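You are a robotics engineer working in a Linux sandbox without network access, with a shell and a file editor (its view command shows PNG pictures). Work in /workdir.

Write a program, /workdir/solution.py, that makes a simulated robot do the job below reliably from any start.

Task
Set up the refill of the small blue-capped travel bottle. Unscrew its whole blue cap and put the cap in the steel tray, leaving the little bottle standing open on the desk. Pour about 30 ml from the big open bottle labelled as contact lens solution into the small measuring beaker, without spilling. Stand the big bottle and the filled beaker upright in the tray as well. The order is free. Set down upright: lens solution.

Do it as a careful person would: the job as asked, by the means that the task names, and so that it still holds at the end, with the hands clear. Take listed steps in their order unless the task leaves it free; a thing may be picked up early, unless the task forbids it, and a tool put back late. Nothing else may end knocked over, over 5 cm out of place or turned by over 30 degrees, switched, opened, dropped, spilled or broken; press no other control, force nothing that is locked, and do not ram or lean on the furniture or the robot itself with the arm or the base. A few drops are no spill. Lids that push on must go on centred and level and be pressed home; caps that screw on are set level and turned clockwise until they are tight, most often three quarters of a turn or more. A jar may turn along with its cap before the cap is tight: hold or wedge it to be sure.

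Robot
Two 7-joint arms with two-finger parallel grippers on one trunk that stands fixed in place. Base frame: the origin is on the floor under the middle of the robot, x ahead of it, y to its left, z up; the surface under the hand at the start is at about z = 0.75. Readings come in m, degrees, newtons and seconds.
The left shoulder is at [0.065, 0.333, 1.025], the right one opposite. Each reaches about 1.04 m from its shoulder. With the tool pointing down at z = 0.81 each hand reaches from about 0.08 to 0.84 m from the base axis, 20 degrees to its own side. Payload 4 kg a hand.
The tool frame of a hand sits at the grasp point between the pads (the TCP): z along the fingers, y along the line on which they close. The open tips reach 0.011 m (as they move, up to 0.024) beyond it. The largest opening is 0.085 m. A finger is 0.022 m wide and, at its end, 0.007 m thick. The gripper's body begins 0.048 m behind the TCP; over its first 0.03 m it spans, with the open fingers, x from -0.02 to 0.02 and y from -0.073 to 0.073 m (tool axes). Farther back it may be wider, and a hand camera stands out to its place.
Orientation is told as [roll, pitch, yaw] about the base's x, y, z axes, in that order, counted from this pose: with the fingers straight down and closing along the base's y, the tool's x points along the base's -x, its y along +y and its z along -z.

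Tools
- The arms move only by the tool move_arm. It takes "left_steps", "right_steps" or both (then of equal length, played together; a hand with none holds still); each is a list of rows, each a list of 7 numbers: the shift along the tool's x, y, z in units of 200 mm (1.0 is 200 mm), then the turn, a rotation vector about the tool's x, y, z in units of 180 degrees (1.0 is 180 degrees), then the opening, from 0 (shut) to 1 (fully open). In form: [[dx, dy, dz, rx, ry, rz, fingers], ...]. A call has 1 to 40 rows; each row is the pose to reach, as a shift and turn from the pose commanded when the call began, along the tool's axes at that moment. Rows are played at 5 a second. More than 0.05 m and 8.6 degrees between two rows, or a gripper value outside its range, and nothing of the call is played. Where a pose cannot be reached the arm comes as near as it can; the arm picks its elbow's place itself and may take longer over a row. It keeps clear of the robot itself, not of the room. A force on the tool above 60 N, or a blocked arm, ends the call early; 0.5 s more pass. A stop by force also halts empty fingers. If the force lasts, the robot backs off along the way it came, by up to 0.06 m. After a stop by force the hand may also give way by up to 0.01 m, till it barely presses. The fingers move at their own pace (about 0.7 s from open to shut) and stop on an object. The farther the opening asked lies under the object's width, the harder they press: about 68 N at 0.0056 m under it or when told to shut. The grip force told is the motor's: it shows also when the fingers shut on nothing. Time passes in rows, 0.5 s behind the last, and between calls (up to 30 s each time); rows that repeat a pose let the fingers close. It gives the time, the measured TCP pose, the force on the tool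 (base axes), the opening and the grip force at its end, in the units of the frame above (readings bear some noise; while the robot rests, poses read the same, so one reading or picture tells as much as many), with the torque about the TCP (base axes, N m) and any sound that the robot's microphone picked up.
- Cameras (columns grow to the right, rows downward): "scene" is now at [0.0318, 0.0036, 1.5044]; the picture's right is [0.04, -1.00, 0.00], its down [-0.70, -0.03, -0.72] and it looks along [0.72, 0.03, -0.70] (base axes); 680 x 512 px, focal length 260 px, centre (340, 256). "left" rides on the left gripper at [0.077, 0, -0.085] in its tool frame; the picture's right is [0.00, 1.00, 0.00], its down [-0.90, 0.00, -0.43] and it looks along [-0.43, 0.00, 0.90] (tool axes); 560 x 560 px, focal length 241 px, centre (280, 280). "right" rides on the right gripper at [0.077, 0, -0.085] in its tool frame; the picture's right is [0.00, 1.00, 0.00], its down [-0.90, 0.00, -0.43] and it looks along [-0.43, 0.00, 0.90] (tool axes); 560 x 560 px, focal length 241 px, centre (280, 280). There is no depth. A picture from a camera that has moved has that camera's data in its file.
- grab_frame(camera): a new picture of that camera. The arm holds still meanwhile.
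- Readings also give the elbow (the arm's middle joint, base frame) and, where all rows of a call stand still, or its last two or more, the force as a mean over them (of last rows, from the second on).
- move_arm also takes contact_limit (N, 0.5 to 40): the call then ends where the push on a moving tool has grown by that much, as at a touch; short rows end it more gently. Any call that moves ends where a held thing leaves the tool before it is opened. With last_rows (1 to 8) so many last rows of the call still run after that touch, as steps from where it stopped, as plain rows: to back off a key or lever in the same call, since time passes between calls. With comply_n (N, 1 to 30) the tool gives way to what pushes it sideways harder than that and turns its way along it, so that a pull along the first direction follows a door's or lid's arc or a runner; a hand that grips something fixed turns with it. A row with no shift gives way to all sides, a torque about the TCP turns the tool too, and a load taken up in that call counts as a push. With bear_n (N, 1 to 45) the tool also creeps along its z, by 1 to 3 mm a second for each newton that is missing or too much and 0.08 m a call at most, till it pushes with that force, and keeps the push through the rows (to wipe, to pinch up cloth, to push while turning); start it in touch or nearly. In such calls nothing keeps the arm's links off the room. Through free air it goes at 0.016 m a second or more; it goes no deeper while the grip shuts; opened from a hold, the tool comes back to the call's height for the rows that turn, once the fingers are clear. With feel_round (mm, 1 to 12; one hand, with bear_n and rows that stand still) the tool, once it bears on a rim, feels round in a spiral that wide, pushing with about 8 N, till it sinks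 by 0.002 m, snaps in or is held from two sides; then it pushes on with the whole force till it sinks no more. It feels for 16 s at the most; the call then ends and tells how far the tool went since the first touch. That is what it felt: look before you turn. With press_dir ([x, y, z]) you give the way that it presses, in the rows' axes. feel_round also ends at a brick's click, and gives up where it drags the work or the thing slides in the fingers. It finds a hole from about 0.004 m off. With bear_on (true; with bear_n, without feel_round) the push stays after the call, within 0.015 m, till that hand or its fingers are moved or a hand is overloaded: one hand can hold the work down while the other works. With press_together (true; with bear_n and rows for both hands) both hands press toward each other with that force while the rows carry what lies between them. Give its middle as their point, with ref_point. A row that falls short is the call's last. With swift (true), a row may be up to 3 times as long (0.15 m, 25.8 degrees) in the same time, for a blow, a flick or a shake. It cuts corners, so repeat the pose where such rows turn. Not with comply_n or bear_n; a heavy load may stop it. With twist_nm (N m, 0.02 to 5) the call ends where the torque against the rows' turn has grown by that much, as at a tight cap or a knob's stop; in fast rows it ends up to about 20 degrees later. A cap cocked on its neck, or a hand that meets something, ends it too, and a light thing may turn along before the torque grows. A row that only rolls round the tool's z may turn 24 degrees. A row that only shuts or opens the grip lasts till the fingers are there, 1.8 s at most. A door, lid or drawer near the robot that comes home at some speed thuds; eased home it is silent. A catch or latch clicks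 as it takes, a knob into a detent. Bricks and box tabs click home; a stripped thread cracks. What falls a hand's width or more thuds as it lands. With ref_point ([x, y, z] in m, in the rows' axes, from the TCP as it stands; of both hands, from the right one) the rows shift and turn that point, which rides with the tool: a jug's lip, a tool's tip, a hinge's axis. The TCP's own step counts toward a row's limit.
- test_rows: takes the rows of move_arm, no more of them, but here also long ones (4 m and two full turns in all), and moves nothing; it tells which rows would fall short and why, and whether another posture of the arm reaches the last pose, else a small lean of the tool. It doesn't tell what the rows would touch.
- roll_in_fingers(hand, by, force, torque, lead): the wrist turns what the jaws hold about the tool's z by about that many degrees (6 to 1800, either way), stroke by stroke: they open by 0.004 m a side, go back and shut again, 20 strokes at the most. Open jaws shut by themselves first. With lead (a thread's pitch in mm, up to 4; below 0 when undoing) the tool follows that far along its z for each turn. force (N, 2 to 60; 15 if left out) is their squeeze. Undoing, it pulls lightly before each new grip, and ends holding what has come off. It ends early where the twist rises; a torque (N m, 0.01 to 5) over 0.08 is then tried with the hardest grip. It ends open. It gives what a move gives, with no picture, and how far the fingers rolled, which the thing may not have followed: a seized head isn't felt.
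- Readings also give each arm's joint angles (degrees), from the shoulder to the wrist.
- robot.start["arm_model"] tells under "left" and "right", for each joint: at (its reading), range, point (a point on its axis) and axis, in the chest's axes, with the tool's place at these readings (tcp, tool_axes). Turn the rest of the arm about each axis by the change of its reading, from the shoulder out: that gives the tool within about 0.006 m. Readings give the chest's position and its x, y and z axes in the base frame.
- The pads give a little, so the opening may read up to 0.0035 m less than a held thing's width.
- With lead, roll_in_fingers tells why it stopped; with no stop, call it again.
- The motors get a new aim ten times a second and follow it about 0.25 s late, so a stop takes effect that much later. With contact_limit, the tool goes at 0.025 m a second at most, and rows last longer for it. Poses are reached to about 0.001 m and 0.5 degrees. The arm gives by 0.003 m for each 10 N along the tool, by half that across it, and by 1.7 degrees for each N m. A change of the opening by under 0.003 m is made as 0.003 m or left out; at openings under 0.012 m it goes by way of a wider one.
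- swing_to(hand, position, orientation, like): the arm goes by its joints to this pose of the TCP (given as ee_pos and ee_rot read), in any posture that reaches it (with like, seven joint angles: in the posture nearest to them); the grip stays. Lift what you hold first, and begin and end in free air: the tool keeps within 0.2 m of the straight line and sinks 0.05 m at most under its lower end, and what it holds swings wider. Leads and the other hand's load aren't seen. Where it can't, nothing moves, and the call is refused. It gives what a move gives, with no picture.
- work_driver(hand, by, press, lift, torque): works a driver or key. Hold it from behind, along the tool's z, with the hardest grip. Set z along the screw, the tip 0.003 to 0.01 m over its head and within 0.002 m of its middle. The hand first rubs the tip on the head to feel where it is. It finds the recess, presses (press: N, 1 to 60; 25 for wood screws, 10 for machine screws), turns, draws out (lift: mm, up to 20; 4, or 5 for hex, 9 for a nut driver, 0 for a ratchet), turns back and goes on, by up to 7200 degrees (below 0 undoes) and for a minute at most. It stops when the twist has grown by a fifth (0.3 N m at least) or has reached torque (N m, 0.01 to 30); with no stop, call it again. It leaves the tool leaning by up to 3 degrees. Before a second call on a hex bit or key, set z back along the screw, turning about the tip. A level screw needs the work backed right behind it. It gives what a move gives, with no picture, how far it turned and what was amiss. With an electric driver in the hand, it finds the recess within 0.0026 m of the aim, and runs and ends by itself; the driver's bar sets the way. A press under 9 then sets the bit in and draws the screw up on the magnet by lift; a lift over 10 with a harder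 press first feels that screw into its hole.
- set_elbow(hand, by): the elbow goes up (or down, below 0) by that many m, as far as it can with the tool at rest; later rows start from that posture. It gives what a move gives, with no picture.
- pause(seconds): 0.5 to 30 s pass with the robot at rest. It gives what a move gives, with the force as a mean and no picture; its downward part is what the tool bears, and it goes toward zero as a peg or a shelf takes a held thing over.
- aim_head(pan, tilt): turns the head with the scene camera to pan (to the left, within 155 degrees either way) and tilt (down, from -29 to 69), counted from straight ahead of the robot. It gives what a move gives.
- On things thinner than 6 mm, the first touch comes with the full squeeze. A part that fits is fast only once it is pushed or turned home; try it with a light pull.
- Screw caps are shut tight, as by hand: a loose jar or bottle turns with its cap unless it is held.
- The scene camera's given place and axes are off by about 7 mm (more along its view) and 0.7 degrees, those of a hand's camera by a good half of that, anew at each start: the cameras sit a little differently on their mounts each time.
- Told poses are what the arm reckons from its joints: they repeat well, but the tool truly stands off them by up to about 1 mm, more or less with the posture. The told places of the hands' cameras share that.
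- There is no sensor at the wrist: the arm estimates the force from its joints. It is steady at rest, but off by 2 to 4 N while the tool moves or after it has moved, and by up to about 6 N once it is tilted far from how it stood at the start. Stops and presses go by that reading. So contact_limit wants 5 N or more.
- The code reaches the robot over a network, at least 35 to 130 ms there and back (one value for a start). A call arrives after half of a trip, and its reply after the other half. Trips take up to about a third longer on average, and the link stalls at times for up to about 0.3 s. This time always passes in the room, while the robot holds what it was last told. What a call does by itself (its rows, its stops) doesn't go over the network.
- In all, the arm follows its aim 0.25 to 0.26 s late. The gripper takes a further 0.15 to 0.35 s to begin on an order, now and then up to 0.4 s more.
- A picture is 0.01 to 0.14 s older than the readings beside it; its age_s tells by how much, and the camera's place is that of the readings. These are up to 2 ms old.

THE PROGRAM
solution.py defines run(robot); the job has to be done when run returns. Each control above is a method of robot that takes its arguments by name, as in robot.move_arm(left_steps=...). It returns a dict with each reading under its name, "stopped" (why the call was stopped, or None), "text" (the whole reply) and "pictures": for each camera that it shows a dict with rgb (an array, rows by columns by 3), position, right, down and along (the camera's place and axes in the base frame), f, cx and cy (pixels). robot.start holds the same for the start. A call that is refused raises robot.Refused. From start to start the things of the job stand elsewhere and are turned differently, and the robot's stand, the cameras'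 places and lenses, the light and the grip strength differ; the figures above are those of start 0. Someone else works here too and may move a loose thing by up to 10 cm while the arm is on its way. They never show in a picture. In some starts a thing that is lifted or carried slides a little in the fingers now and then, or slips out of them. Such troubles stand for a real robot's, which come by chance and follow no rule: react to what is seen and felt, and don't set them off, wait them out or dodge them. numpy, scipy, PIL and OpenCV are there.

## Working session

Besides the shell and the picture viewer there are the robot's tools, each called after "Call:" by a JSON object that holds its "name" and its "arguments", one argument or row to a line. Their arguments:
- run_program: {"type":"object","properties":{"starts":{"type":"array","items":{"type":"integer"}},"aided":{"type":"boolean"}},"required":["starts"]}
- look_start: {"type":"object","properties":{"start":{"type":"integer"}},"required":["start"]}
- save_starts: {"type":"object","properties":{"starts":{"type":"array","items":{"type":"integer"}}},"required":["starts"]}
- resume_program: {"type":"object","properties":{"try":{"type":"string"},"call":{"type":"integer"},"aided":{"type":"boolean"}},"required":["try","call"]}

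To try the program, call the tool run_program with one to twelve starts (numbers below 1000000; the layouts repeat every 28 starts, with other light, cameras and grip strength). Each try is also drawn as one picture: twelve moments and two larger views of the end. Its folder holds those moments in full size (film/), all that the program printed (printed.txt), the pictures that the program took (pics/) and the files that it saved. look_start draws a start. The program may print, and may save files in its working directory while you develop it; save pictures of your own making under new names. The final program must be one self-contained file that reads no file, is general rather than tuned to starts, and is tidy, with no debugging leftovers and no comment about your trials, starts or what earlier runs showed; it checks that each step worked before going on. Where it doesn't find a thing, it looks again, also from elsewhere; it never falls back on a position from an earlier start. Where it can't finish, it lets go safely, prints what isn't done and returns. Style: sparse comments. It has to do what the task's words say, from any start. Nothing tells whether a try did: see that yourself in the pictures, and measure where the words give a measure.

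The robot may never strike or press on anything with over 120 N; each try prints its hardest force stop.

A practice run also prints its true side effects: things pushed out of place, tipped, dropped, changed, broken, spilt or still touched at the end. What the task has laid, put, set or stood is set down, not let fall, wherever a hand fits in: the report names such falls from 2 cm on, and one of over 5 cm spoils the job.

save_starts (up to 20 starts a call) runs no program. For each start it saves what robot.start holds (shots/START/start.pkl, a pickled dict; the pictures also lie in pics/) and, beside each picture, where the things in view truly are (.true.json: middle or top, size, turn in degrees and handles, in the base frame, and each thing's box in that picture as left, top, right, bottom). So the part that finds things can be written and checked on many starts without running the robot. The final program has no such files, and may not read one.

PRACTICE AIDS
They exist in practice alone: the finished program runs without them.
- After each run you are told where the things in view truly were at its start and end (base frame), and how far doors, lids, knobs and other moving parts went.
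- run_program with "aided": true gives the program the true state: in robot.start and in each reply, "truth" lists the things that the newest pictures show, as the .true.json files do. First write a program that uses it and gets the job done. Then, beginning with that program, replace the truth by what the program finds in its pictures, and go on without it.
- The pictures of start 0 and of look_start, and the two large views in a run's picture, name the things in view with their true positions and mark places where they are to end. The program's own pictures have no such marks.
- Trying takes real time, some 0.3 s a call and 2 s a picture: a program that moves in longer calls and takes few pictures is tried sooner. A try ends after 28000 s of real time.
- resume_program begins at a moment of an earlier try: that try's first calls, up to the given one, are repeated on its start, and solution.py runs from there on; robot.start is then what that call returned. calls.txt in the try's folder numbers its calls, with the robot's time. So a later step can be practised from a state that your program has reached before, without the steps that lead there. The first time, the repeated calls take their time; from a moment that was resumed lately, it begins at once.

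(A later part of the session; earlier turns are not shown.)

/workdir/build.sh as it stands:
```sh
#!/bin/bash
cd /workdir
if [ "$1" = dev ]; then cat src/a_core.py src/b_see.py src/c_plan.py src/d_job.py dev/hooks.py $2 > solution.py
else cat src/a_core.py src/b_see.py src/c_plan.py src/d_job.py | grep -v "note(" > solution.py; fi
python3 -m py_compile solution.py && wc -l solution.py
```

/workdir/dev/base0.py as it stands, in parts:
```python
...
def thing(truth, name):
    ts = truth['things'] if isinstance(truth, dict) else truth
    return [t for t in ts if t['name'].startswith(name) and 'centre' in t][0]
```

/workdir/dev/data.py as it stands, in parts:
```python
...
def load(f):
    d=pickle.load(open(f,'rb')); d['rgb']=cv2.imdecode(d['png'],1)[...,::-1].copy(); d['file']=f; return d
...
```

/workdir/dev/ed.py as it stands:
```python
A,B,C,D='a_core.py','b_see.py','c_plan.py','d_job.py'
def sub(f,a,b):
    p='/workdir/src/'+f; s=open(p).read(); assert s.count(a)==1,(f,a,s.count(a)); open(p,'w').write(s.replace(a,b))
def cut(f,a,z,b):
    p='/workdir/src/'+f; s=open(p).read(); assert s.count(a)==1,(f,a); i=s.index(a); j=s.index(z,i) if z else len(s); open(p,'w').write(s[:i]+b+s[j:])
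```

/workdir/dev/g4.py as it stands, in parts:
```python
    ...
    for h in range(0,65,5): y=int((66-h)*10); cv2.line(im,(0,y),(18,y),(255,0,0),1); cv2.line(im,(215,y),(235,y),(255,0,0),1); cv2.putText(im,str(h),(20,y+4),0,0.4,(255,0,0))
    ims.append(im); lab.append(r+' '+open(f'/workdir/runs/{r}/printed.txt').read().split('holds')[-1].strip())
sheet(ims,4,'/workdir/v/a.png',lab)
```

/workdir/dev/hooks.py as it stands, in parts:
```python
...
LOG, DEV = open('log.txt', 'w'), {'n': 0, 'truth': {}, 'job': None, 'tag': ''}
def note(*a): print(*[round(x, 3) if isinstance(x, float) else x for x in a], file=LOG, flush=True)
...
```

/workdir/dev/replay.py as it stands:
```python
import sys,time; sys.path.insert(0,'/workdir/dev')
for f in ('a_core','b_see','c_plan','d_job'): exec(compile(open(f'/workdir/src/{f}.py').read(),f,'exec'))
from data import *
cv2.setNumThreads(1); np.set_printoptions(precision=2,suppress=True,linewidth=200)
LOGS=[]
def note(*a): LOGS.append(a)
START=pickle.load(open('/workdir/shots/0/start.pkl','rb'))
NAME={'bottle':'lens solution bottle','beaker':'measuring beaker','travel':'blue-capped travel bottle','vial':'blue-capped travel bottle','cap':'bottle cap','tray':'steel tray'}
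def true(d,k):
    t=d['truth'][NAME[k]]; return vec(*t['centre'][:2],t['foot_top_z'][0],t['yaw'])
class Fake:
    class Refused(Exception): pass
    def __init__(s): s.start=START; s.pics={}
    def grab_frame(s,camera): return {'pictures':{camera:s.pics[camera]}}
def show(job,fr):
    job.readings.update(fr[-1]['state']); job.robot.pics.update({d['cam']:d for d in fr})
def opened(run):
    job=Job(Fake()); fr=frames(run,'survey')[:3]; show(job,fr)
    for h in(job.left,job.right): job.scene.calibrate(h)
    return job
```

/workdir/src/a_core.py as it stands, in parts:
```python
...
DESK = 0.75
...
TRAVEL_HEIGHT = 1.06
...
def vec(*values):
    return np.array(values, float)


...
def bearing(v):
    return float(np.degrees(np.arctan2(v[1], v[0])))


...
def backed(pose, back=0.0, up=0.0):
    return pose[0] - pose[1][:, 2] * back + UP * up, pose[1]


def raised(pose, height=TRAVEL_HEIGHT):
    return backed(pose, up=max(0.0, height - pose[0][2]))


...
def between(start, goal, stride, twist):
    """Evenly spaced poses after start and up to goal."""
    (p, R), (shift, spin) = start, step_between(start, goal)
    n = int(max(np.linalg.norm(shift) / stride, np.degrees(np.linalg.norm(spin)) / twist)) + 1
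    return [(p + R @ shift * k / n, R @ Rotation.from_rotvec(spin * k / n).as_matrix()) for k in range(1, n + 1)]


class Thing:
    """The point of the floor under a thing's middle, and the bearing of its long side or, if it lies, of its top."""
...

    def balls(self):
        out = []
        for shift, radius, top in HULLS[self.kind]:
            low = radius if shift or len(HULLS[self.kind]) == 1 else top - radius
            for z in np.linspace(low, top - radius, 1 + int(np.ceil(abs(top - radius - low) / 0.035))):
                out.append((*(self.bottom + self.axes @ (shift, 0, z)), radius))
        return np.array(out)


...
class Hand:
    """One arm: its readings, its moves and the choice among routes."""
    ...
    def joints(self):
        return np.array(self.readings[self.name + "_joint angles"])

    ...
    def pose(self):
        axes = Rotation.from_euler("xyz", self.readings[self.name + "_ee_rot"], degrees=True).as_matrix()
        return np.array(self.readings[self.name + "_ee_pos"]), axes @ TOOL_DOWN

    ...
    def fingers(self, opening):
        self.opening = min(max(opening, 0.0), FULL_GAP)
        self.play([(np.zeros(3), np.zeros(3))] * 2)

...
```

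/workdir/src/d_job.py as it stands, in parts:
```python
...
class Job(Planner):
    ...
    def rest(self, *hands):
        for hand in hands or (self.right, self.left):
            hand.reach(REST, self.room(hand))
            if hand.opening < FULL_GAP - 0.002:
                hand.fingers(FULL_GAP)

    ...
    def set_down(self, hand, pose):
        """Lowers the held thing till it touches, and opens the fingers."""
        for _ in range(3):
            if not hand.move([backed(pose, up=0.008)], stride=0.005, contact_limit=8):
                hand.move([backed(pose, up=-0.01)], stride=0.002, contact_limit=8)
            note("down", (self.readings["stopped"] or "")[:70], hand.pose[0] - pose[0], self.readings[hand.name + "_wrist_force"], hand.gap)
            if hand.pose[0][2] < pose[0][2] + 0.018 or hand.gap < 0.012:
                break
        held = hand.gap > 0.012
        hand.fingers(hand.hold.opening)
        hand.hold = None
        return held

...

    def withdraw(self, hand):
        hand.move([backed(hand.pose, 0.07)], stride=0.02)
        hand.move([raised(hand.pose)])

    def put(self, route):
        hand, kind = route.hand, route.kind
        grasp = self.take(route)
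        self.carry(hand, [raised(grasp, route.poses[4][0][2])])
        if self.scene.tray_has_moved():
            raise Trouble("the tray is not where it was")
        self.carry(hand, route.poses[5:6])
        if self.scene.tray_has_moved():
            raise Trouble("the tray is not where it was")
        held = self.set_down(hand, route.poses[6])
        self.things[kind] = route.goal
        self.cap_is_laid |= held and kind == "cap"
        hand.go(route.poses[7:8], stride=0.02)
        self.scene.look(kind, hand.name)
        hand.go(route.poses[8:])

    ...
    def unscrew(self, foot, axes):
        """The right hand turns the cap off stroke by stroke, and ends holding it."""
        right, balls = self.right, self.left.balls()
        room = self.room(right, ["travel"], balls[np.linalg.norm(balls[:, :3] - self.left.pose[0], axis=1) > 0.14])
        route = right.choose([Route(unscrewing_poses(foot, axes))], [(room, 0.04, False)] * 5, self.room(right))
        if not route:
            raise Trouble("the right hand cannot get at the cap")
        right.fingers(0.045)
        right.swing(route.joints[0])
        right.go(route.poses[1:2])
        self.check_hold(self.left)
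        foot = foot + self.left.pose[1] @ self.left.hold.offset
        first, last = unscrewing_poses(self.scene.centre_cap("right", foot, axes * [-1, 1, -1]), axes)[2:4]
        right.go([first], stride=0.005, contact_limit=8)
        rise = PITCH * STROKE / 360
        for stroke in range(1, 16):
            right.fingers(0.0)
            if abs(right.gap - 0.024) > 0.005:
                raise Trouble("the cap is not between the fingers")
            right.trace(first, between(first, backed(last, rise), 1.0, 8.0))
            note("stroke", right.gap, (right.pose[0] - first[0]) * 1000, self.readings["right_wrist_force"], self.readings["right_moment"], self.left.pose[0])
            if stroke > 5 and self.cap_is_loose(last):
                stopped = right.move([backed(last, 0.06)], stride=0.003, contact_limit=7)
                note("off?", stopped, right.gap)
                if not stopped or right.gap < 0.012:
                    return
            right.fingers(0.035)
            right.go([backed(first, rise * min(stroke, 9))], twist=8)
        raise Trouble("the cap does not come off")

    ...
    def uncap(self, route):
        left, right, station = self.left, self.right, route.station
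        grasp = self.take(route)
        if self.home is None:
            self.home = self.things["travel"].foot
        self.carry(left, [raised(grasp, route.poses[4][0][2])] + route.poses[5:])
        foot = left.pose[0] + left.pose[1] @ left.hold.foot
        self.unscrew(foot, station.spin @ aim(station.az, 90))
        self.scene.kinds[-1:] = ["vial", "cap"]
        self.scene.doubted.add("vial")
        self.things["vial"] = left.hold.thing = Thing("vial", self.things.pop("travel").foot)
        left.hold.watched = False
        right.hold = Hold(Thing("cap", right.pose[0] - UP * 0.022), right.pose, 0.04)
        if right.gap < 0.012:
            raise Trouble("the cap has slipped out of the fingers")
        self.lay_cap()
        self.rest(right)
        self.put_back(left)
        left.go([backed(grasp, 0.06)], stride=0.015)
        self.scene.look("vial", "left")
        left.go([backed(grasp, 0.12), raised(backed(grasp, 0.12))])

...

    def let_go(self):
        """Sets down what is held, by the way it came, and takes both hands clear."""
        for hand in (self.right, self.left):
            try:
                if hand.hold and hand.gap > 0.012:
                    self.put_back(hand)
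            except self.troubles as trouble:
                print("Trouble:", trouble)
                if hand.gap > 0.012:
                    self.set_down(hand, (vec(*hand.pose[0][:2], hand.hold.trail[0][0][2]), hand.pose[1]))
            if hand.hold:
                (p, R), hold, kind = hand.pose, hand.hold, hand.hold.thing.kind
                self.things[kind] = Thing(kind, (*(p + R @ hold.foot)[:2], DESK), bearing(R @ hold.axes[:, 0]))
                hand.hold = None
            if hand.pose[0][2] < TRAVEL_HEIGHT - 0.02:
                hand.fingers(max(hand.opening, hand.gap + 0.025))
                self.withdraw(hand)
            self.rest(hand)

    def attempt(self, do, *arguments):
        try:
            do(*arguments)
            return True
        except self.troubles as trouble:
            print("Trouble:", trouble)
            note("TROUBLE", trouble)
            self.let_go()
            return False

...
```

```bash
cd /workdir; for s in 84 85 86 89 90 92 93 96 97 98 99 100; do echo -n "== $s "; grep -E "DOSE|TROUBLE" runs/019_start$s/log.txt | sed -E 's/\[[0-9]+ . [0-9]+s\] //g' | cut -c1-40 | sed 's/DOSE //' | tail -n 7 | tr '\n' ';'; echo; done; cd dev; sed -i "s/ims.append(im); lab/ims.append(im[200:520]); lab/" g4.py; python3 g4.py 019_start{84,85,86,89,90,92,93,96,97,98,99,100} > /dev/null; cd ..; grep -E "hold|TROUBLE|^DO |down|grip" runs/019_start96/log.txt | sed -E 's/\[[0-9]+ . ([0-9]+s)\] /\1/g' | cut -c1-130 | head -90
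```

```text
== 84 90.00 x6 -> 0.9;91.50 x6 -> 0.4;93.00 x6 -> 4.1;94.14 x6 -> 11.9;94.72 x6 -> 19.2;95.26 x6 -> 27.8;95.89 x0 -> 35.3;
== 85 87.00 x6 -> 0.0;88.50 x6 -> 0.0;90.00 x6 -> 0.0;91.50 x6 -> 5.6;92.40 x6 -> 15.6;92.97 x6 -> 26.0;93.56 x0 -> 31.2;
== 86 85.50 x6 -> 0.0;87.00 x6 -> 0.0;88.50 x6 -> 0.0;90.00 x6 -> 1.4;91.50 x6 -> 10.3;92.13 x6 -> 20.9;92.69 x5 -> 30.6;
== 89 88.50 x6 -> 0.0;90.00 x6 -> 0.0;91.50 x6 -> 3.5;92.66 x6 -> 9.8;93.26 x6 -> 17.6;93.81 x6 -> 25.5;94.45 x0 -> 30.6;
== 90 88.50 x6 -> 0.0;90.00 x6 -> 0.4;91.50 x6 -> 0.4;93.00 x6 -> 2.0;94.50 x6 -> 11.9;95.08 x6 -> 24.3;95.71 x1 -> 28.3;
== 92 87.00 x6 -> 0.0;88.50 x6 -> 0.0;90.00 x6 -> 0.0;91.50 x6 -> 1.4;93.00 x6 -> 10.8;93.59 x6 -> 22.6;94.16 x3 -> 29.5;
== 93 84.00 x6 -> 0.0;85.50 x6 -> 0.0;87.00 x6 -> 0.0;88.50 x6 -> 0.0;90.00 x6 -> 3.0;91.24 x6 -> 16.1;91.82 x6 -> 30.1;
== 96 84.00 x6 -> 5.6;85.50 x6 -> 5.6;87.00 x6 -> 6.1;88.50 x6 -> 6.1;90.00 x6 -> 7.2;91.50 x6 -> 19.2;91.94 x6 -> 31.8;
== 97 85.50 x6 -> 0.4;87.00 x6 -> 0.0;88.50 x6 -> 0.4;90.00 x6 -> 0.4;91.50 x6 -> 6.7;92.34 x6 -> 18.2;92.91 x6 -> 29.5;
== 98 88.50 x6 -> 0.9;90.00 x6 -> 0.9;91.50 x6 -> 1.4;93.00 x6 -> 7.7;93.84 x6 -> 16.6;94.41 x6 -> 26.6;94.99 x0 -> 30.6;
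== 99 87.00 x6 -> 0.4;88.50 x6 -> 0.4;90.00 x6 -> 0.4;91.50 x6 -> 3.5;92.72 x6 -> 11.4;93.30 x6 -> 22.0;93.89 x4 -> 28.9;
== 100 90.00 x6 -> 0.4;91.50 x6 -> 0.4;93.00 x6 -> 0.4;94.50 x6 -> 8.8;95.16 x6 -> 16.1;95.75 x6 -> 27.8;96.36 x0 -> 31.8;
DO uncap travel
grip travel 0.028 49.5 [-1.8, -6.6, -2.2]
50s  hold travel [-1.24   0.25   2.542] 1.108 1.008
51s  hold travel [-1.159  0.125  2.779] 1.104 1.007
54s  hold travel [-1.852 -0.125  4.604] 0.983 0.896
56s  hold travel [-1.248  0.25   1.752] 1.128 1.028
59s  hold travel [-1.476  0.25   2.624] 1.131 1.031
60s  hold travel [-1.321  0.25   2.306] 1.134 1.035
73s  hold travel [-1.476  0.25   2.624] 1.123 1.023
cap down 0.53
down stopped in row 6 (right hand): the force on the tool changed by as muc [ 0.    -0.001  0.003] [0.9, 0.4, 2.1] 0.022
down stopped in row 10 (left hand): the force on the tool changed by as muc [ 0.    -0.    -0.002] [-0.9, -5.7, -1.6] 0.028
DO put bottle
grip neck 0.025 49.3 [1.9, -0.6, 5.4]
TROUBLE the right hand did not get there (stopped in row 7 (right hand): the held thing left the tool; the commanded pose is now t
DO put bottle
grip neck 0.025 49.5 [2.6, -1.2, 6.8]
down stopped in row 4 (right hand): the force on the tool changed by as muc [0.    0.    0.008] [0.9, -1.8, 1.0] 0.024
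DO put beaker
grip beaker 0.049 48.3 [-0.2, -0.6, 1.2]
321s  hold beaker [-1.068 -0.125  1.473] 1.095 0.995
323s  hold beaker [-0.919  0.     1.794] 1.098 1.009
325s  hold beaker [-0.748 -0.     1.324] 1.082 0.945
328s  hold beaker [-3.268 -0.25   0.939] 0.799 0.686
down stopped in row 6 (left hand): the force on the tool changed by as much [-0.     0.     0.002] [0.4, -0.4, -1.0] 0.048
DO pour bottle
grip body 0.043 49.1 [-1.4, -7.1, -2.3]
367s  hold bottle [ 0.667 -0.25  -0.424] 1.108 1.008
369s  hold bottle [ 0.667 -0.25  -0.424] 1.061 0.961
371s  hold bottle [ 0.667 -0.125 -0.424] 1.072 0.972
373s  hold bottle [ 0.667 -0.25  -0.424] 1.027 0.932
377s  hold bottle [ 0.425 -0.125 -0.364] 0.94 0.885
380s  hold bottle [-0.    -0.375  0.   ] 0.871 0.771
381s  hold bottle [-0.     0.125  0.   ] 0.786 0.686
  hold bottle [-0.243  0.125  0.06 ] 0.758 0.658
  hold bottle [-0.  0.  0.] 0.79 0.69
  hold bottle [-0.  0.  0.] 0.783 0.683
  hold bottle [-0.  0.  0.] 0.79 0.69
  hold bottle [-0.  0.  0.] 0.792 0.692
  hold bottle [-0.  0.  0.] 0.787 0.687
  hold bottle [-0.  0.  0.] 0.795 0.695
  hold bottle [-2.058  0.    -5.155] 0.818 0.718
  hold bottle [-5.391 -0.125 -9.22 ] 0.861 0.569
TROUBLE the bottle has slid in the fingers
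430s  hold bottle [-5.208 -0.375 -9.523] 0.937 0.672
432s  hold bottle [-4.966 -0.25  -9.583] 0.983 0.461
436s  hold bottle [ -4.299   0.125 -10.007] 1.004 0.442
438s  hold bottle [ -4.602  -0.125 -10.189] 1.026 0.448
440s  hold bottle [-4.784 -0.25  -9.886] 1.01 0.418
down stopped in row 7 (left hand): the force on the tool changed by as much [0.    0.001 0.003] [-0.8, -6.9, 1.1] 0.043
DO put bottle
grip neck 0.025 49.5 [1.8, -0.3, 4.5]
down stopped in row 6 (right hand): the force on the tool changed by as muc [ 0.    -0.     0.004] [-0.9, -1.8, -0.5] 0.025
DO pour bottle
grip body 0.043 47.8 [-0.6, -5.1, -1.8]
529s  hold bottle [ 0.364 -0.625 -0.606] 1.049 0.949
532s  hold bottle [-36.873  -0.125  11.255] 0.243 0.906
TROUBLE the bottle has slid in the fingers
533s  hold bottle [-36.812  -0.125  11.497] 0.989 0.889
down stopped in row 9 (left hand): the force on the tool changed by as much [-0.    -0.001 -0.   ] [-1.2, -6.8, -0.8] 0.043
DO pour bottle
grip body 0.043 49.1 [0.3, -6.1, -2.5]
570s  hold bottle [ 0.001  0.375 -1.031] 0.998 0.898
572s  hold bottle [-0.181  0.375 -0.728] 0.953 0.853
574s  hold bottle [-0.181  0.375 -0.728] 0.994 0.894
576s  hold bottle [-0.181  0.625 -0.728] 0.985 0.885
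580s  hold bottle [-0.424  0.5   -0.667] 0.886 0.743
582s  hold bottle [-0.606  0.5   -0.364] 0.792 0.554
583s  hold bottle [-0.606  0.375 -0.364] 0.672 0.572
  hold bottle [-0.606  0.5   -0.364] 0.645 0.545
  hold bottle [-0.849  0.5   -0.304] 0.641 0.541
  hold bottle [-0.606  0.375 -0.364] 0.655 0.555
  hold bottle [-0.849  0.375 -0.304] 0.671 0.571
  hold bottle [-0.606  0.375 -0.364] 0.665 0.565
  hold bottle [-0.606  0.625 -0.364] 0.68 0.58
  hold bottle [-0.849  0.375 -0.304] 0.665 0.565
  hold bottle [-0.849  0.25  -0.304] 0.702 0.602
  hold bottle [-0.606  0.25  -0.364] 0.684 0.584
631s  hold bottle [-0.606  0.375 -0.364] 0.79 0.69
633s  hold bottle [-0.424  0.375 -0.667] 0.81 0.71
636s  hold bottle [-0.181  0.25  -0.728] 0.967 0.867
639s  hold bottle [-0.181  0.25  -0.728] 0.997 0.892
641s  hold bottle [-0.181  0.25  -0.728] 0.959 0.858
down stopped in row 6 (left hand): the force on the tool changed by as much [ 0.    -0.001  0.004] [-1.9, -8.5, -1.9] 0.043
```

View /workdir/v/a.png

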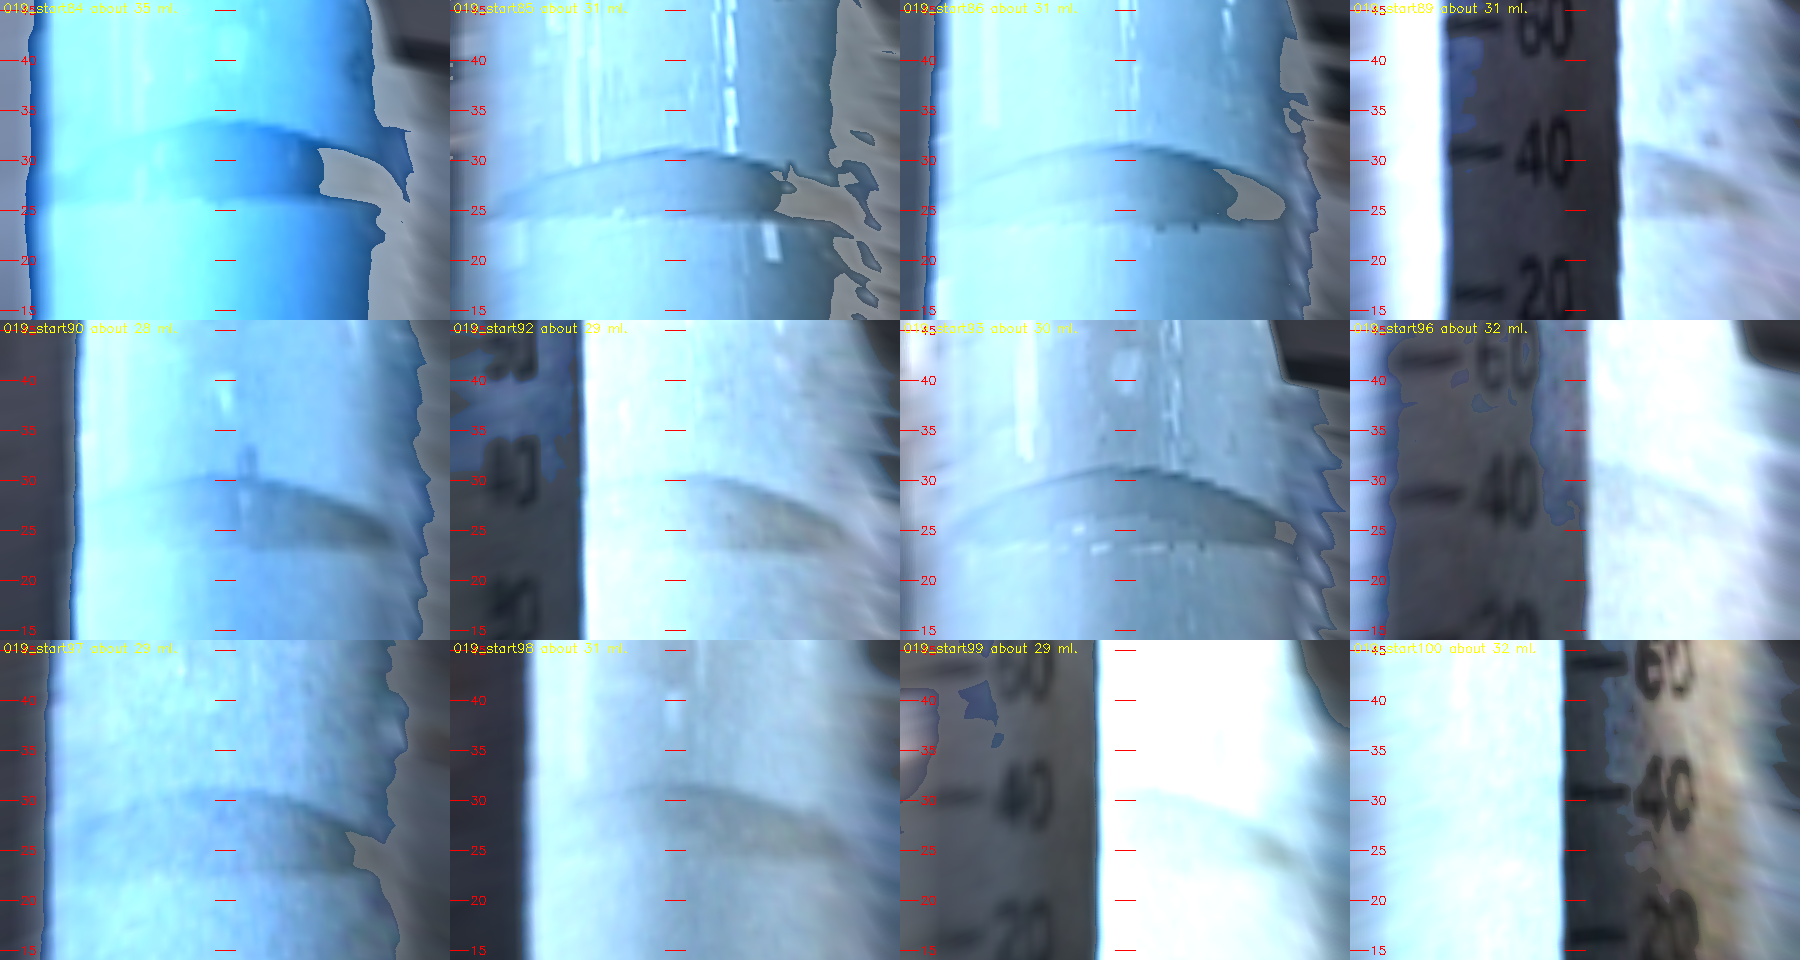

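```bash
cd /workdir/dev; cat > t1.py <<'E'
from data import *
for r in sys.argv[1:]:
    last=None
    for f in sorted(glob.glob(f'/workdir/runs/{r}/d[0-9]*.pkl')):
        d=pickle.load(open(f,'rb')); t=d['truth'].get('steel tray')
        if not t: continue
        now=(tuple(t['centre']),t['yaw'])
        if last and now!=last[0]: print(r,last[1],'->',f[-7:-4],d['tag'],last[0],now)
        last=now,f[-7:-4]+' '+d['tag']
E
python3 t1.py $(cd ../runs; ls -d 019* 018*); grep -E "plan|cap down|^DO|down" ../runs/019_start92/log.txt | cut -c1-160
```

```text
019_start84 016 tray_has_moved lay_cap uncap -> 017 look lay_cap uncap ((0.47, 0.112, 0.759), -90.0) ((0.469, 0.112, 0.759), -90.0)
019_start92 016 tray_has_moved lay_cap uncap -> 017 look lay_cap uncap ((0.472, -0.1, 0.759), -90.0) ((0.47, -0.1, 0.759), -91.0)
019_start96 076 survey attempt -> 077 look take put ((0.493, -0.05, 0.759), -90.0) ((0.493, -0.051, 0.759), -90.0)
  plan unscrew the cap left c1.7 az-12 dip24 lift0.046
DO uncap travel
cap down 2.963
down stopped in row 4 (right hand): the force on the tool changed by as muc [ 0.    -0.     0.006] [-1.3, -0.1, 0.8] 0.025
down stopped in row 10 (left hand): the force on the tool changed by as muc [ 0.    -0.    -0.002] [-1.3, 1.0, -0.1] 0.028
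  plan stand the big bottle in the tray right c1.4 az7 dip75 lift0.046
DO put bottle
down stopped in row 5 (right hand): the force on the tool changed by as muc [-0.     0.     0.005] [-1.2, -0.9, -0.3] 0.024
  plan stand the beaker in the tray left c0.7 az-21 dip55 lift0.046
DO put beaker
down stopped in row 7 (left hand): the force on the tool changed by as much [ 0.    -0.     0.001] [-0.3, -0.5, 1.0] 0.048
  plan pour 30 ml left c1.9 az-90 dip14 lift0.040
DO pour bottle
DOSE 82.50 x6 -> 0.0
DOSE 84.00 x6 -> 0.0
DOSE 85.50 x6 -> 0.0
DOSE 87.00 x6 -> 0.0
DOSE 88.50 x6 -> 0.0
DOSE 90.00 x6 -> 0.0
DOSE 91.50 x6 -> 1.4
DOSE 93.00 x6 -> 10.8
DOSE 93.59 x6 -> 22.6
DOSE 94.16 x3 -> 29.5
down stopped in row 8 (left hand): the force on the tool changed by as much [-0.    -0.     0.001] [-0.7, 1.2, 3.3] 0.043
```

```bash
cd /workdir/dev; python3 - <<'E'
from ed import *
cut(D,"    def let_go(self):","    def attempt(self",'''    def get_clear(self, hand):
        """Sets down on the spot what is still held, notes where to look for what was lost, and withdraws."""
        (p, R), hold = hand.pose, hand.hold
        if hold:
            kind = hold.thing.kind
            self.things[kind] = Thing(kind, (*(p + R @ hold.foot)[:2], DESK), bearing(R @ hold.axes[:, 0]))
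            if hand.holds():
                self.set_down(hand, (vec(*p[:2], hold.trail[0][0][2]), R))
            hand.hold = None
        if hand.pose[0][2] < TRAVEL_HEIGHT - 0.02:
            hand.fingers(max(hand.opening, hand.gap + 0.025))
            hand.move([backed(hand.pose, 0.07)], stride=0.02)
            hand.move([raised(hand.pose)])

    def let_go(self):
        """Sets down what is held, if possible where it was taken, and brings both hands to rest."""
        for hand in (self.right, self.left):
            for action in [self.put_back] * hand.holds() + [self.get_clear, self.rest]:
                try:
                    action(hand)
                except self.troubles as trouble:
                    print("Trouble:", trouble)

''')
cut(D,"    def withdraw(self, hand):","    def put(self, route):","")
sub(A,"""    def balls(self):
        balls = self.chain.balls(self.joints[None], self.gap)[0]""","""    def is_empty(self):
        return self.gap < 0.012

    def holds(self):
        return bool(self.hold) and not self.is_empty()

    def balls(self):
        balls = self.chain.balls(self.joints[None], self.gap)[0]""")
sub(D,"pose[0][2] + 0.018 or hand.gap < 0.012:","pose[0][2] + 0.018 or hand.is_empty():")
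sub(D,"        held = hand.gap > 0.012\n","        held = hand.holds()\n")
sub(D,"if not stopped or right.gap < 0.012:","if not stopped or right.is_empty():")
sub(D,"""        if right.gap < 0.012:
            raise""","""        if right.is_empty():
            raise""")
sub(D,'''        """Lowers the held thing till it touches, and opens the fingers."""''','''        """Lowers the held thing till it touches and opens the fingers; returns whether it was held till then."""''')
E
grep -n "0\.012" ../src/d_job.py; cat > drop.py <<'E'

# dev only: lets the cap fall at some moment
HEIGHTS = {0: 0.012, 1: 0.018, 2: 0.025, 3: 0.035, 4: 0.05, 5: None, 6: 0.015, 7: None}
_move, _steps, _down = Hand.move, Job.steps_left, Job.set_down
def slip(hand):
    hand.fingers(0.034); hand.robot.pause(seconds=0.5); DEV['dropped'] = True
    return hand
def move(self, poses, stride=0.03, twist=6.0, linger=0, **o):
    if self.name == 'right' and stride == 0.003 and not DEV.get('dropped') and DEV['h']:
        if _move(self, [backed(poses[0], DEV['h'] - 0.06)], 0.003, contact_limit=7): return 'stuck'
        slip(self); _move(self, poses, 0.01); self.fingers(0.0); note('DROPPED', DEV['h']); return 'left the tool'
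    if self.name == 'right' and self.hold and self.hold.thing.kind == 'cap' and not DEV.get('dropped'):
        _move(self, between(self.pose, poses[1], 0.03, 8)[:2]); slip(self); self.fingers(0.0); note('DROPPED carry'); return 'left the tool'
    return _move(self, poses, stride, twist, linger, **o)
Hand.move = move
Job.steps_left = lambda s: [x for x in _steps(s) if 'cap' in x[0] or 'little' in x[0] or 'travel' in x[0]]
_run = run
def run(robot):
    y = [t for t in robot.start['truth'] if t['name'] == 'steel tray'][0]['centre'][1]
    DEV['h'] = HEIGHTS[int(np.argmin(np.abs(np.array([0.112, 0.058, -0.05, 0.052, 0.079, -0.1, 0.02, 0.033]) - y)))]
    _run(robot)
E
cd ..; ./build.sh dev dev/drop.py
```

```text
1625 solution.py
```

Call:
{"name": "run_program", "arguments": {
  "starts": [0,1,2,3,4,5,6,7],
  "aided": true
}}

```text
start 0: the program crashed; ended at 0 s after 0 calls; force stops 0; side effects: none; picture: runs/020_start0/film.png
truly, at the start (base frame, m): blue-capped travel bottle middle [0.829, 0.208, 0.79], turned -80.0 degrees; steel tray top [0.47, 0.112, 0.753], turned -92.0 degrees; lens solution bottle middle [0.571, -0.085, 0.856], turned 100.0 degrees; measuring beaker middle [0.77, 0.393, 0.781], turned 45.0 degrees; steel tray middle [0.47, 0.112, 0.759], turned -90.0 degrees
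truly, at the end (base frame, m): blue-capped travel bottle middle [0.829, 0.208, 0.79], turned -80.0 degrees; steel tray top [0.47, 0.112, 0.753], turned -92.0 degrees; lens solution bottle middle [0.571, -0.085, 0.856], turned 100.0 degrees; measuring beaker middle [0.77, 0.393, 0.781], turned 45.0 degrees; steel tray middle [0.47, 0.112, 0.759], turned -90.0 degrees
Traceback (most recent call last):
  File "solution.py", line 1623, in run
    y = [t for t in robot.start['truth'] if t['name'] == 'steel tray'][0]['centre'][1]
        ~~~~~~~~~~~~~~~~~~~~~~~~~~~~~~~~~~~~~~~~~~~~~~~~~~~~~~~~~~~~~~~~~^^^^^^^^^^
KeyError: 'centre'

start 1: the program crashed; ended at 0 s after 0 calls; force stops 0; side effects: none; picture: runs/020_start1/film.png
truly, at the start (base frame, m): blue-capped travel bottle middle [0.879, 0.154, 0.79], turned -80.0 degrees; steel tray top [0.52, 0.058, 0.753], turned -92.0 degrees; lens solution bottle middle [0.741, -0.214, 0.856], turned -1.0 degrees; measuring beaker middle [0.861, 0.011, 0.781], turned 39.0 degrees; steel tray middle [0.52, 0.058, 0.759], turned -90.0 degrees
truly, at the end (base frame, m): blue-capped travel bottle middle [0.879, 0.154, 0.79], turned -80.0 degrees; steel tray top [0.52, 0.058, 0.753], turned -92.0 degrees; lens solution bottle middle [0.741, -0.214, 0.856], turned -1.0 degrees; measuring beaker middle [0.861, 0.011, 0.781], turned 39.0 degrees; steel tray middle [0.52, 0.058, 0.759], turned -90.0 degrees
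Traceback (most recent call last):
  File "solution.py", line 1623, in run
    y = [t for t in robot.start['truth'] if t['name'] == 'steel tray'][0]['centre'][1]
        ~~~~~~~~~~~~~~~~~~~~~~~~~~~~~~~~~~~~~~~~~~~~~~~~~~~~~~~~~~~~~~~~~^^^^^^^^^^
KeyError: 'centre'

start 2: the program crashed; ended at 0 s after 0 calls; force stops 0; side effects: none; picture: runs/020_start2/film.png
truly, at the start (base frame, m): blue-capped travel bottle middle [0.839, 0.045, 0.79], turned -80.0 degrees; steel tray top [0.48, -0.05, 0.753], turned -92.0 degrees; lens solution bottle middle [0.667, -0.009, 0.856], turned -85.0 degrees; measuring beaker middle [0.767, 0.003, 0.781], turned 61.0 degrees; steel tray middle [0.48, -0.05, 0.759], turned -90.0 degrees
truly, at the end (base frame, m): blue-capped travel bottle middle [0.839, 0.045, 0.79], turned -80.0 degrees; steel tray top [0.48, -0.05, 0.753], turned -92.0 degrees; lens solution bottle middle [0.667, -0.009, 0.856], turned -85.0 degrees; measuring beaker middle [0.767, 0.003, 0.781], turned 61.0 degrees; steel tray middle [0.48, -0.05, 0.759], turned -90.0 degrees
Traceback (most recent call last):
  File "solution.py", line 1623, in run
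    y = [t for t in robot.start['truth'] if t['name'] == 'steel tray'][0]['centre'][1]
        ~~~~~~~~~~~~~~~~~~~~~~~~~~~~~~~~~~~~~~~~~~~~~~~~~~~~~~~~~~~~~~~~~^^^^^^^^^^
KeyError: 'centre'

start 3: the program crashed; ended at 0 s after 0 calls; force stops 0; side effects: none; picture: runs/020_start3/film.png
truly, at the start (base frame, m): blue-capped travel bottle middle [0.879, 0.148, 0.79], turned -80.0 degrees; steel tray top [0.52, 0.052, 0.753], turned -92.0 degrees; lens solution bottle middle [0.632, -0.23, 0.856], turned 43.0 degrees; measuring beaker middle [0.812, 0.03, 0.781], turned 61.0 degrees; steel tray middle [0.52, 0.052, 0.759], turned -90.0 degrees
truly, at the end (base frame, m): blue-capped travel bottle middle [0.879, 0.148, 0.79], turned -80.0 degrees; steel tray top [0.52, 0.052, 0.753], turned -92.0 degrees; lens solution bottle middle [0.632, -0.23, 0.856], turned 43.0 degrees; measuring beaker middle [0.812, 0.03, 0.781], turned 61.0 degrees; steel tray middle [0.52, 0.052, 0.759], turned -90.0 degrees
Traceback (most recent call last):
  File "solution.py", line 1623, in run
    y = [t for t in robot.start['truth'] if t['name'] == 'steel tray'][0]['centre'][1]
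        ~~~~~~~~~~~~~~~~~~~~~~~~~~~~~~~~~~~~~~~~~~~~~~~~~~~~~~~~~~~~~~~~~^^^^^^^^^^
KeyError: 'centre'

start 4: the program crashed; ended at 0 s after 0 calls; force stops 0; side effects: none; picture: runs/020_start4/film.png
truly, at the start (base frame, m): blue-capped travel bottle middle [0.929, 0.175, 0.79], turned -80.0 degrees; steel tray top [0.57, 0.079, 0.753], turned -92.0 degrees; lens solution bottle middle [0.671, 0.259, 0.856], turned 172.0 degrees; measuring beaker middle [0.843, 0.194, 0.781], turned 97.0 degrees; steel tray middle [0.57, 0.079, 0.759], turned -90.0 degrees
truly, at the end (base frame, m): blue-capped travel bottle middle [0.929, 0.175, 0.79], turned -80.0 degrees; steel tray top [0.57, 0.079, 0.753], turned -92.0 degrees; lens solution bottle middle [0.671, 0.259, 0.856], turned 172.0 degrees; measuring beaker middle [0.843, 0.194, 0.781], turned 97.0 degrees; steel tray middle [0.57, 0.079, 0.759], turned -90.0 degrees
Traceback (most recent call last):
  File "solution.py", line 1623, in run
    y = [t for t in robot.start['truth'] if t['name'] == 'steel tray'][0]['centre'][1]
        ~~~~~~~~~~~~~~~~~~~~~~~~~~~~~~~~~~~~~~~~~~~~~~~~~~~~~~~~~~~~~~~~~^^^^^^^^^^
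KeyError: 'centre'

start 5: the program crashed; ended at 0 s after 0 calls; force stops 0; side effects: none; picture: runs/020_start5/film.png
truly, at the start (base frame, m): blue-capped travel bottle middle [0.829, -0.005, 0.79], turned -80.0 degrees; steel tray top [0.47, -0.1, 0.753], turned -92.0 degrees; lens solution bottle middle [0.79, -0.204, 0.856], turned -151.0 degrees; measuring beaker middle [0.774, -0.069, 0.781], turned 128.0 degrees; steel tray middle [0.47, -0.1, 0.759], turned -90.0 degrees; screw pump middle [0.709, -0.167, 0.767], turned -9.0 degrees
truly, at the end (base frame, m): blue-capped travel bottle middle [0.829, -0.005, 0.79], turned -80.0 degrees; steel tray top [0.47, -0.1, 0.753], turned -92.0 degrees; lens solution bottle middle [0.79, -0.204, 0.856], turned -151.0 degrees; measuring beaker middle [0.774, -0.069, 0.781], turned 128.0 degrees; steel tray middle [0.47, -0.1, 0.759], turned -90.0 degrees; screw pump middle [0.709, -0.167, 0.767], turned -9.0 degrees
Traceback (most recent call last):
  File "solution.py", line 1623, in run
    y = [t for t in robot.start['truth'] if t['name'] == 'steel tray'][0]['centre'][1]
        ~~~~~~~~~~~~~~~~~~~~~~~~~~~~~~~~~~~~~~~~~~~~~~~~~~~~~~~~~~~~~~~~~^^^^^^^^^^
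KeyError: 'centre'

start 6: the program crashed; ended at 0 s after 0 calls; force stops 0; side effects: none; picture: runs/020_start6/film.png
truly, at the start (base frame, m): blue-capped travel bottle middle [0.829, 0.116, 0.79], turned -80.0 degrees; steel tray top [0.47, 0.02, 0.753], turned -92.0 degrees; lens solution bottle middle [0.791, -0.06, 0.856], turned -59.0 degrees; measuring beaker middle [0.647, 0.324, 0.781], turned 89.0 degrees; steel tray middle [0.47, 0.02, 0.759], turned -90.0 degrees
truly, at the end (base frame, m): blue-capped travel bottle middle [0.829, 0.116, 0.79], turned -80.0 degrees; steel tray top [0.47, 0.02, 0.753], turned -92.0 degrees; lens solution bottle middle [0.791, -0.06, 0.856], turned -59.0 degrees; measuring beaker middle [0.647, 0.324, 0.781], turned 89.0 degrees; steel tray middle [0.47, 0.02, 0.759], turned -90.0 degrees
Traceback (most recent call last):
  File "solution.py", line 1623, in run
    y = [t for t in robot.start['truth'] if t['name'] == 'steel tray'][0]['centre'][1]
        ~~~~~~~~~~~~~~~~~~~~~~~~~~~~~~~~~~~~~~~~~~~~~~~~~~~~~~~~~~~~~~~~~^^^^^^^^^^
KeyError: 'centre'

start 7: the program crashed; ended at 0 s after 0 calls; force stops 0; side effects: none; picture: runs/020_start7/film.png
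truly, at the start (base frame, m): blue-capped travel bottle middle [0.829, 0.128, 0.79], turned -80.0 degrees; steel tray top [0.47, 0.033, 0.753], turned -92.0 degrees; lens solution bottle middle [0.692, -0.119, 0.856], turned -71.0 degrees; measuring beaker middle [0.632, 0.179, 0.781], turned -32.0 degrees; steel tray middle [0.47, 0.033, 0.759], turned -90.0 degrees; funnel middle [0.65, 0.479, 0.781], turned -50.0 degrees
truly, at the end (base frame, m): blue-capped travel bottle middle [0.829, 0.128, 0.79], turned -80.0 degrees; steel tray top [0.47, 0.033, 0.753], turned -92.0 degrees; lens solution bottle middle [0.692, -0.119, 0.856], turned -71.0 degrees; measuring beaker middle [0.632, 0.179, 0.781], turned -32.0 degrees; steel tray middle [0.47, 0.033, 0.759], turned -90.0 degrees; funnel middle [0.65, 0.479, 0.781], turned -50.0 degrees
Traceback (most recent call last):
  File "solution.py", line 1623, in run
    y = [t for t in robot.start['truth'] if t['name'] == 'steel tray'][0]['centre'][1]
        ~~~~~~~~~~~~~~~~~~~~~~~~~~~~~~~~~~~~~~~~~~~~~~~~~~~~~~~~~~~~~~~~~^^^^^^^^^^
KeyError: 'centre'
```

```bash
cd /workdir; sed -i "s/if t\['name'\] == 'steel tray'\]/if t['name'] == 'steel tray' and 'centre' in t]/" dev/drop.py; ./build.sh dev dev/drop.py
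```

```text
1625 solution.py
```

Call:
{"name": "run_program", "arguments": {
  "starts": [0,1,2,3,4,5,6,7],
  "aided": true
}}

```text
start 0: the program ran to its end; ended at 243 s after 121 calls; force stops 0; side effects: none; picture: runs/021_start0/film.png
truly, at the start (base frame, m): blue-capped travel bottle middle [0.829, 0.208, 0.79], turned -80.0 degrees; steel tray top [0.47, 0.112, 0.753], turned -92.0 degrees; lens solution bottle middle [0.571, -0.085, 0.856], turned 100.0 degrees; measuring beaker middle [0.77, 0.393, 0.781], turned 45.0 degrees; steel tray middle [0.47, 0.112, 0.759], turned -90.0 degrees
truly, at the end (base frame, m): blue-capped travel bottle middle [0.828, 0.208, 0.79], turned -81.0 degrees; steel tray top [0.47, 0.112, 0.753], turned -92.0 degrees; lens solution bottle middle [0.571, -0.085, 0.856], turned 100.0 degrees; measuring beaker middle [0.77, 0.393, 0.781], turned 45.0 degrees
truly, parts that move: blue flip lid turns from 0 (shut) to 150 (open) degrees: -0 at the start, -0 to 0.2 on the way, -0 at the end; pump head slides from 0 (shut) to 13 (open) mm: -0 at the start, -0 to -0 on the way, -0 at the end; pink flip lid turns from 0 (shut) to 150 (open) degrees: -0 at the start, -0 to -0 on the way, -0 at the end
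Trouble: the cap has slipped out of the fingers
Not done: put the cap in the tray
The beaker holds about 0 ml.

start 1: the program ran to its end; ended at 308 s after 151 calls; force stops 0; side effects: none; picture: runs/021_start1/film.png
truly, at the start (base frame, m): blue-capped travel bottle middle [0.879, 0.154, 0.79], turned -80.0 degrees; steel tray top [0.52, 0.058, 0.753], turned -92.0 degrees; lens solution bottle middle [0.741, -0.214, 0.856], turned -1.0 degrees; measuring beaker middle [0.861, 0.011, 0.781], turned 39.0 degrees; steel tray middle [0.52, 0.058, 0.759], turned -90.0 degrees
truly, at the end (base frame, m): blue-capped travel bottle middle [0.878, 0.153, 0.79], turned -81.0 degrees; steel tray top [0.52, 0.058, 0.753], turned -92.0 degrees; lens solution bottle middle [0.741, -0.214, 0.856], turned -1.0 degrees; measuring beaker middle [0.861, 0.011, 0.781], turned 39.0 degrees
truly, parts that move: blue flip lid turns from 0 (shut) to 150 (open) degrees: -0 at the start, -0 to 0.4 on the way, -0 at the end; pink flip lid turns from 0 (shut) to 150 (open) degrees: -0 at the start, -0 to -0 on the way, -0 at the end
Trouble: the cap has slipped out of the fingers
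The beaker holds about 0 ml.

start 2: the program ran to its end; ended at 295 s after 148 calls; force stops 0; side effects: none; picture: runs/021_start2/film.png
truly, at the start (base frame, m): blue-capped travel bottle middle [0.839, 0.045, 0.79], turned -80.0 degrees; steel tray top [0.48, -0.05, 0.753], turned -92.0 degrees; lens solution bottle middle [0.667, -0.009, 0.856], turned -85.0 degrees; measuring beaker middle [0.767, 0.003, 0.781], turned 61.0 degrees; steel tray middle [0.48, -0.05, 0.759], turned -90.0 degrees
truly, at the end (base frame, m): blue-capped travel bottle middle [0.839, 0.046, 0.79], turned -81.0 degrees; steel tray top [0.48, -0.05, 0.753], turned -92.0 degrees; lens solution bottle middle [0.667, -0.009, 0.856], turned -85.0 degrees; measuring beaker middle [0.767, 0.003, 0.781], turned 61.0 degrees
truly, parts that move: blue flip lid turns from 0 (shut) to 150 (open) degrees: -0 at the start, -0 to -0 on the way, -0 at the end; pump head slides from 0 (shut) to 13 (open) mm: -0 at the start, -0 to -0 on the way, -0 at the end
Trouble: the cap has slipped out of the fingers
The beaker holds about 0 ml.

start 3: the program ran to its end; ended at 231 s after 122 calls; force stops 0; side effects: none; picture: runs/021_start3/film.png
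truly, at the start (base frame, m): blue-capped travel bottle middle [0.879, 0.148, 0.79], turned -80.0 degrees; steel tray top [0.52, 0.052, 0.753], turned -92.0 degrees; lens solution bottle middle [0.632, -0.23, 0.856], turned 43.0 degrees; measuring beaker middle [0.812, 0.03, 0.781], turned 61.0 degrees; steel tray middle [0.52, 0.052, 0.759], turned -90.0 degrees
truly, at the end (base frame, m): blue-capped travel bottle middle [0.87, 0.149, 0.79], turned -88.0 degrees; steel tray top [0.52, 0.052, 0.753], turned -92.0 degrees; lens solution bottle middle [0.632, -0.23, 0.856], turned 43.0 degrees; measuring beaker middle [0.812, 0.03, 0.781], turned 61.0 degrees
truly, parts that move: blue flip lid turns from 0 (shut) to 150 (open) degrees: -0 at the start, -0 to 0.2 on the way, -0 at the end; pump head slides from 0 (shut) to 13 (open) mm: -0 at the start, -0 to -0 on the way, -0 at the end; pink flip lid turns from 0 (shut) to 150 (open) degrees: -0 at the start, -0 to -0 on the way, -0 at the end
Trouble: the cap has slipped out of the fingers
Not done: put the cap in the tray
The beaker holds about 0 ml.

start 4: the program ran to its end; ended at 17 s after 12 calls; force stops 0; side effects: none; picture: runs/021_start4/film.png
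truly, at the start (base frame, m): blue-capped travel bottle middle [0.929, 0.175, 0.79], turned -80.0 degrees; steel tray top [0.57, 0.079, 0.753], turned -92.0 degrees; lens solution bottle middle [0.671, 0.259, 0.856], turned 172.0 degrees; measuring beaker middle [0.843, 0.194, 0.781], turned 97.0 degrees; steel tray middle [0.57, 0.079, 0.759], turned -90.0 degrees
truly, at the end (base frame, m): blue-capped travel bottle middle [0.929, 0.175, 0.79], turned -80.0 degrees; steel tray top [0.57, 0.079, 0.753], turned -92.0 degrees; lens solution bottle middle [0.671, 0.259, 0.856], turned 172.0 degrees; measuring beaker middle [0.843, 0.194, 0.781], turned 97.0 degrees
Not done: unscrew the cap
The beaker holds about 0 ml.

start 5: the program ran to its end; ended at 316 s after 149 calls; force stops 0; side effects: none; picture: runs/021_start5/film.png
truly, at the start (base frame, m): blue-capped travel bottle middle [0.829, -0.005, 0.79], turned -80.0 degrees; steel tray top [0.47, -0.1, 0.753], turned -92.0 degrees; lens solution bottle middle [0.79, -0.204, 0.856], turned -151.0 degrees; measuring beaker middle [0.774, -0.069, 0.781], turned 128.0 degrees; steel tray middle [0.47, -0.1, 0.759], turned -90.0 degrees; screw pump middle [0.709, -0.167, 0.767], turned -9.0 degrees
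truly, at the end (base frame, m): blue-capped travel bottle middle [0.83, -0.004, 0.79], turned -83.0 degrees; steel tray top [0.469, -0.1, 0.753], turned -92.0 degrees; lens solution bottle middle [0.79, -0.204, 0.856], turned -151.0 degrees; measuring beaker middle [0.774, -0.069, 0.781], turned 128.0 degrees; bottle cap middle [0.427, -0.155, 0.766], turned 0.0 degrees; blue flip lid middle [0.426, -0.142, 0.766], turned to -0.0 degrees (shut 0.0, open 150.0)
truly, parts that move: blue flip lid turns from 0 (shut) to 150 (open) degrees: -0 at the start, -0 to 0.1 on the way, -0 at the end; pump head slides from 0 (shut) to 13 (open) mm: -0 at the start, -0 to -0 on the way, -0 at the end
Trouble: the right hand did not get there (left the tool)
The beaker holds about 0 ml.

start 6: the program ran to its end; ended at 239 s after 127 calls; force stops 0; side effects: none; picture: runs/021_start6/film.png
truly, at the start (base frame, m): blue-capped travel bottle middle [0.829, 0.116, 0.79], turned -80.0 degrees; steel tray top [0.47, 0.02, 0.753], turned -92.0 degrees; lens solution bottle middle [0.791, -0.06, 0.856], turned -59.0 degrees; measuring beaker middle [0.647, 0.324, 0.781], turned 89.0 degrees; steel tray middle [0.47, 0.02, 0.759], turned -90.0 degrees
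truly, at the end (base frame, m): blue-capped travel bottle middle [0.829, 0.116, 0.79], turned -80.0 degrees; steel tray top [0.47, 0.02, 0.753], turned -92.0 degrees; lens solution bottle middle [0.791, -0.06, 0.856], turned -59.0 degrees; measuring beaker middle [0.647, 0.324, 0.781], turned 89.0 degrees
truly, parts that move: blue flip lid turns from 0 (shut) to 150 (open) degrees: -0 at the start, -0 to 1.1 on the way, -0 at the end; pump head slides from 0 (shut) to 13 (open) mm: -0 at the start, -0 to -0 on the way, -0 at the end
Trouble: the cap has slipped out of the fingers
Not done: put the cap in the tray
The beaker holds about 0 ml.

start 7: the program ran to its end; ended at 406 s after 182 calls; force stops 0; side effects: none; picture: runs/021_start7/film.png
truly, at the start (base frame, m): blue-capped travel bottle middle [0.829, 0.128, 0.79], turned -80.0 degrees; steel tray top [0.47, 0.033, 0.753], turned -92.0 degrees; lens solution bottle middle [0.692, -0.119, 0.856], turned -71.0 degrees; measuring beaker middle [0.632, 0.179, 0.781], turned -32.0 degrees; steel tray middle [0.47, 0.033, 0.759], turned -90.0 degrees; funnel middle [0.65, 0.479, 0.781], turned -50.0 degrees
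truly, at the end (base frame, m): blue-capped travel bottle middle [0.829, 0.129, 0.79], turned 85.0 degrees; steel tray top [0.47, 0.033, 0.753], turned -92.0 degrees; lens solution bottle middle [0.692, -0.119, 0.856], turned -71.0 degrees; measuring beaker middle [0.632, 0.179, 0.781], turned -32.0 degrees
truly, parts that move: blue flip lid turns from 0 (shut) to 150 (open) degrees: -0 at the start, -0 to 2 on the way, -0 at the end; pump head slides from 0 (shut) to 13 (open) mm: -0 at the start, -0 to -0 on the way, -0 at the end; pink flip lid turns from 0 (shut) to 150 (open) degrees: -0 at the start, -0 to -0 on the way, -0 at the end
Trouble: the right hand did not get there (left the tool)
Trouble: the left hand did not get there (stopped in row 6 (left hand): the held thing left the tool; the commanded pose is now the measured one)
The beaker holds about 0 ml.
```

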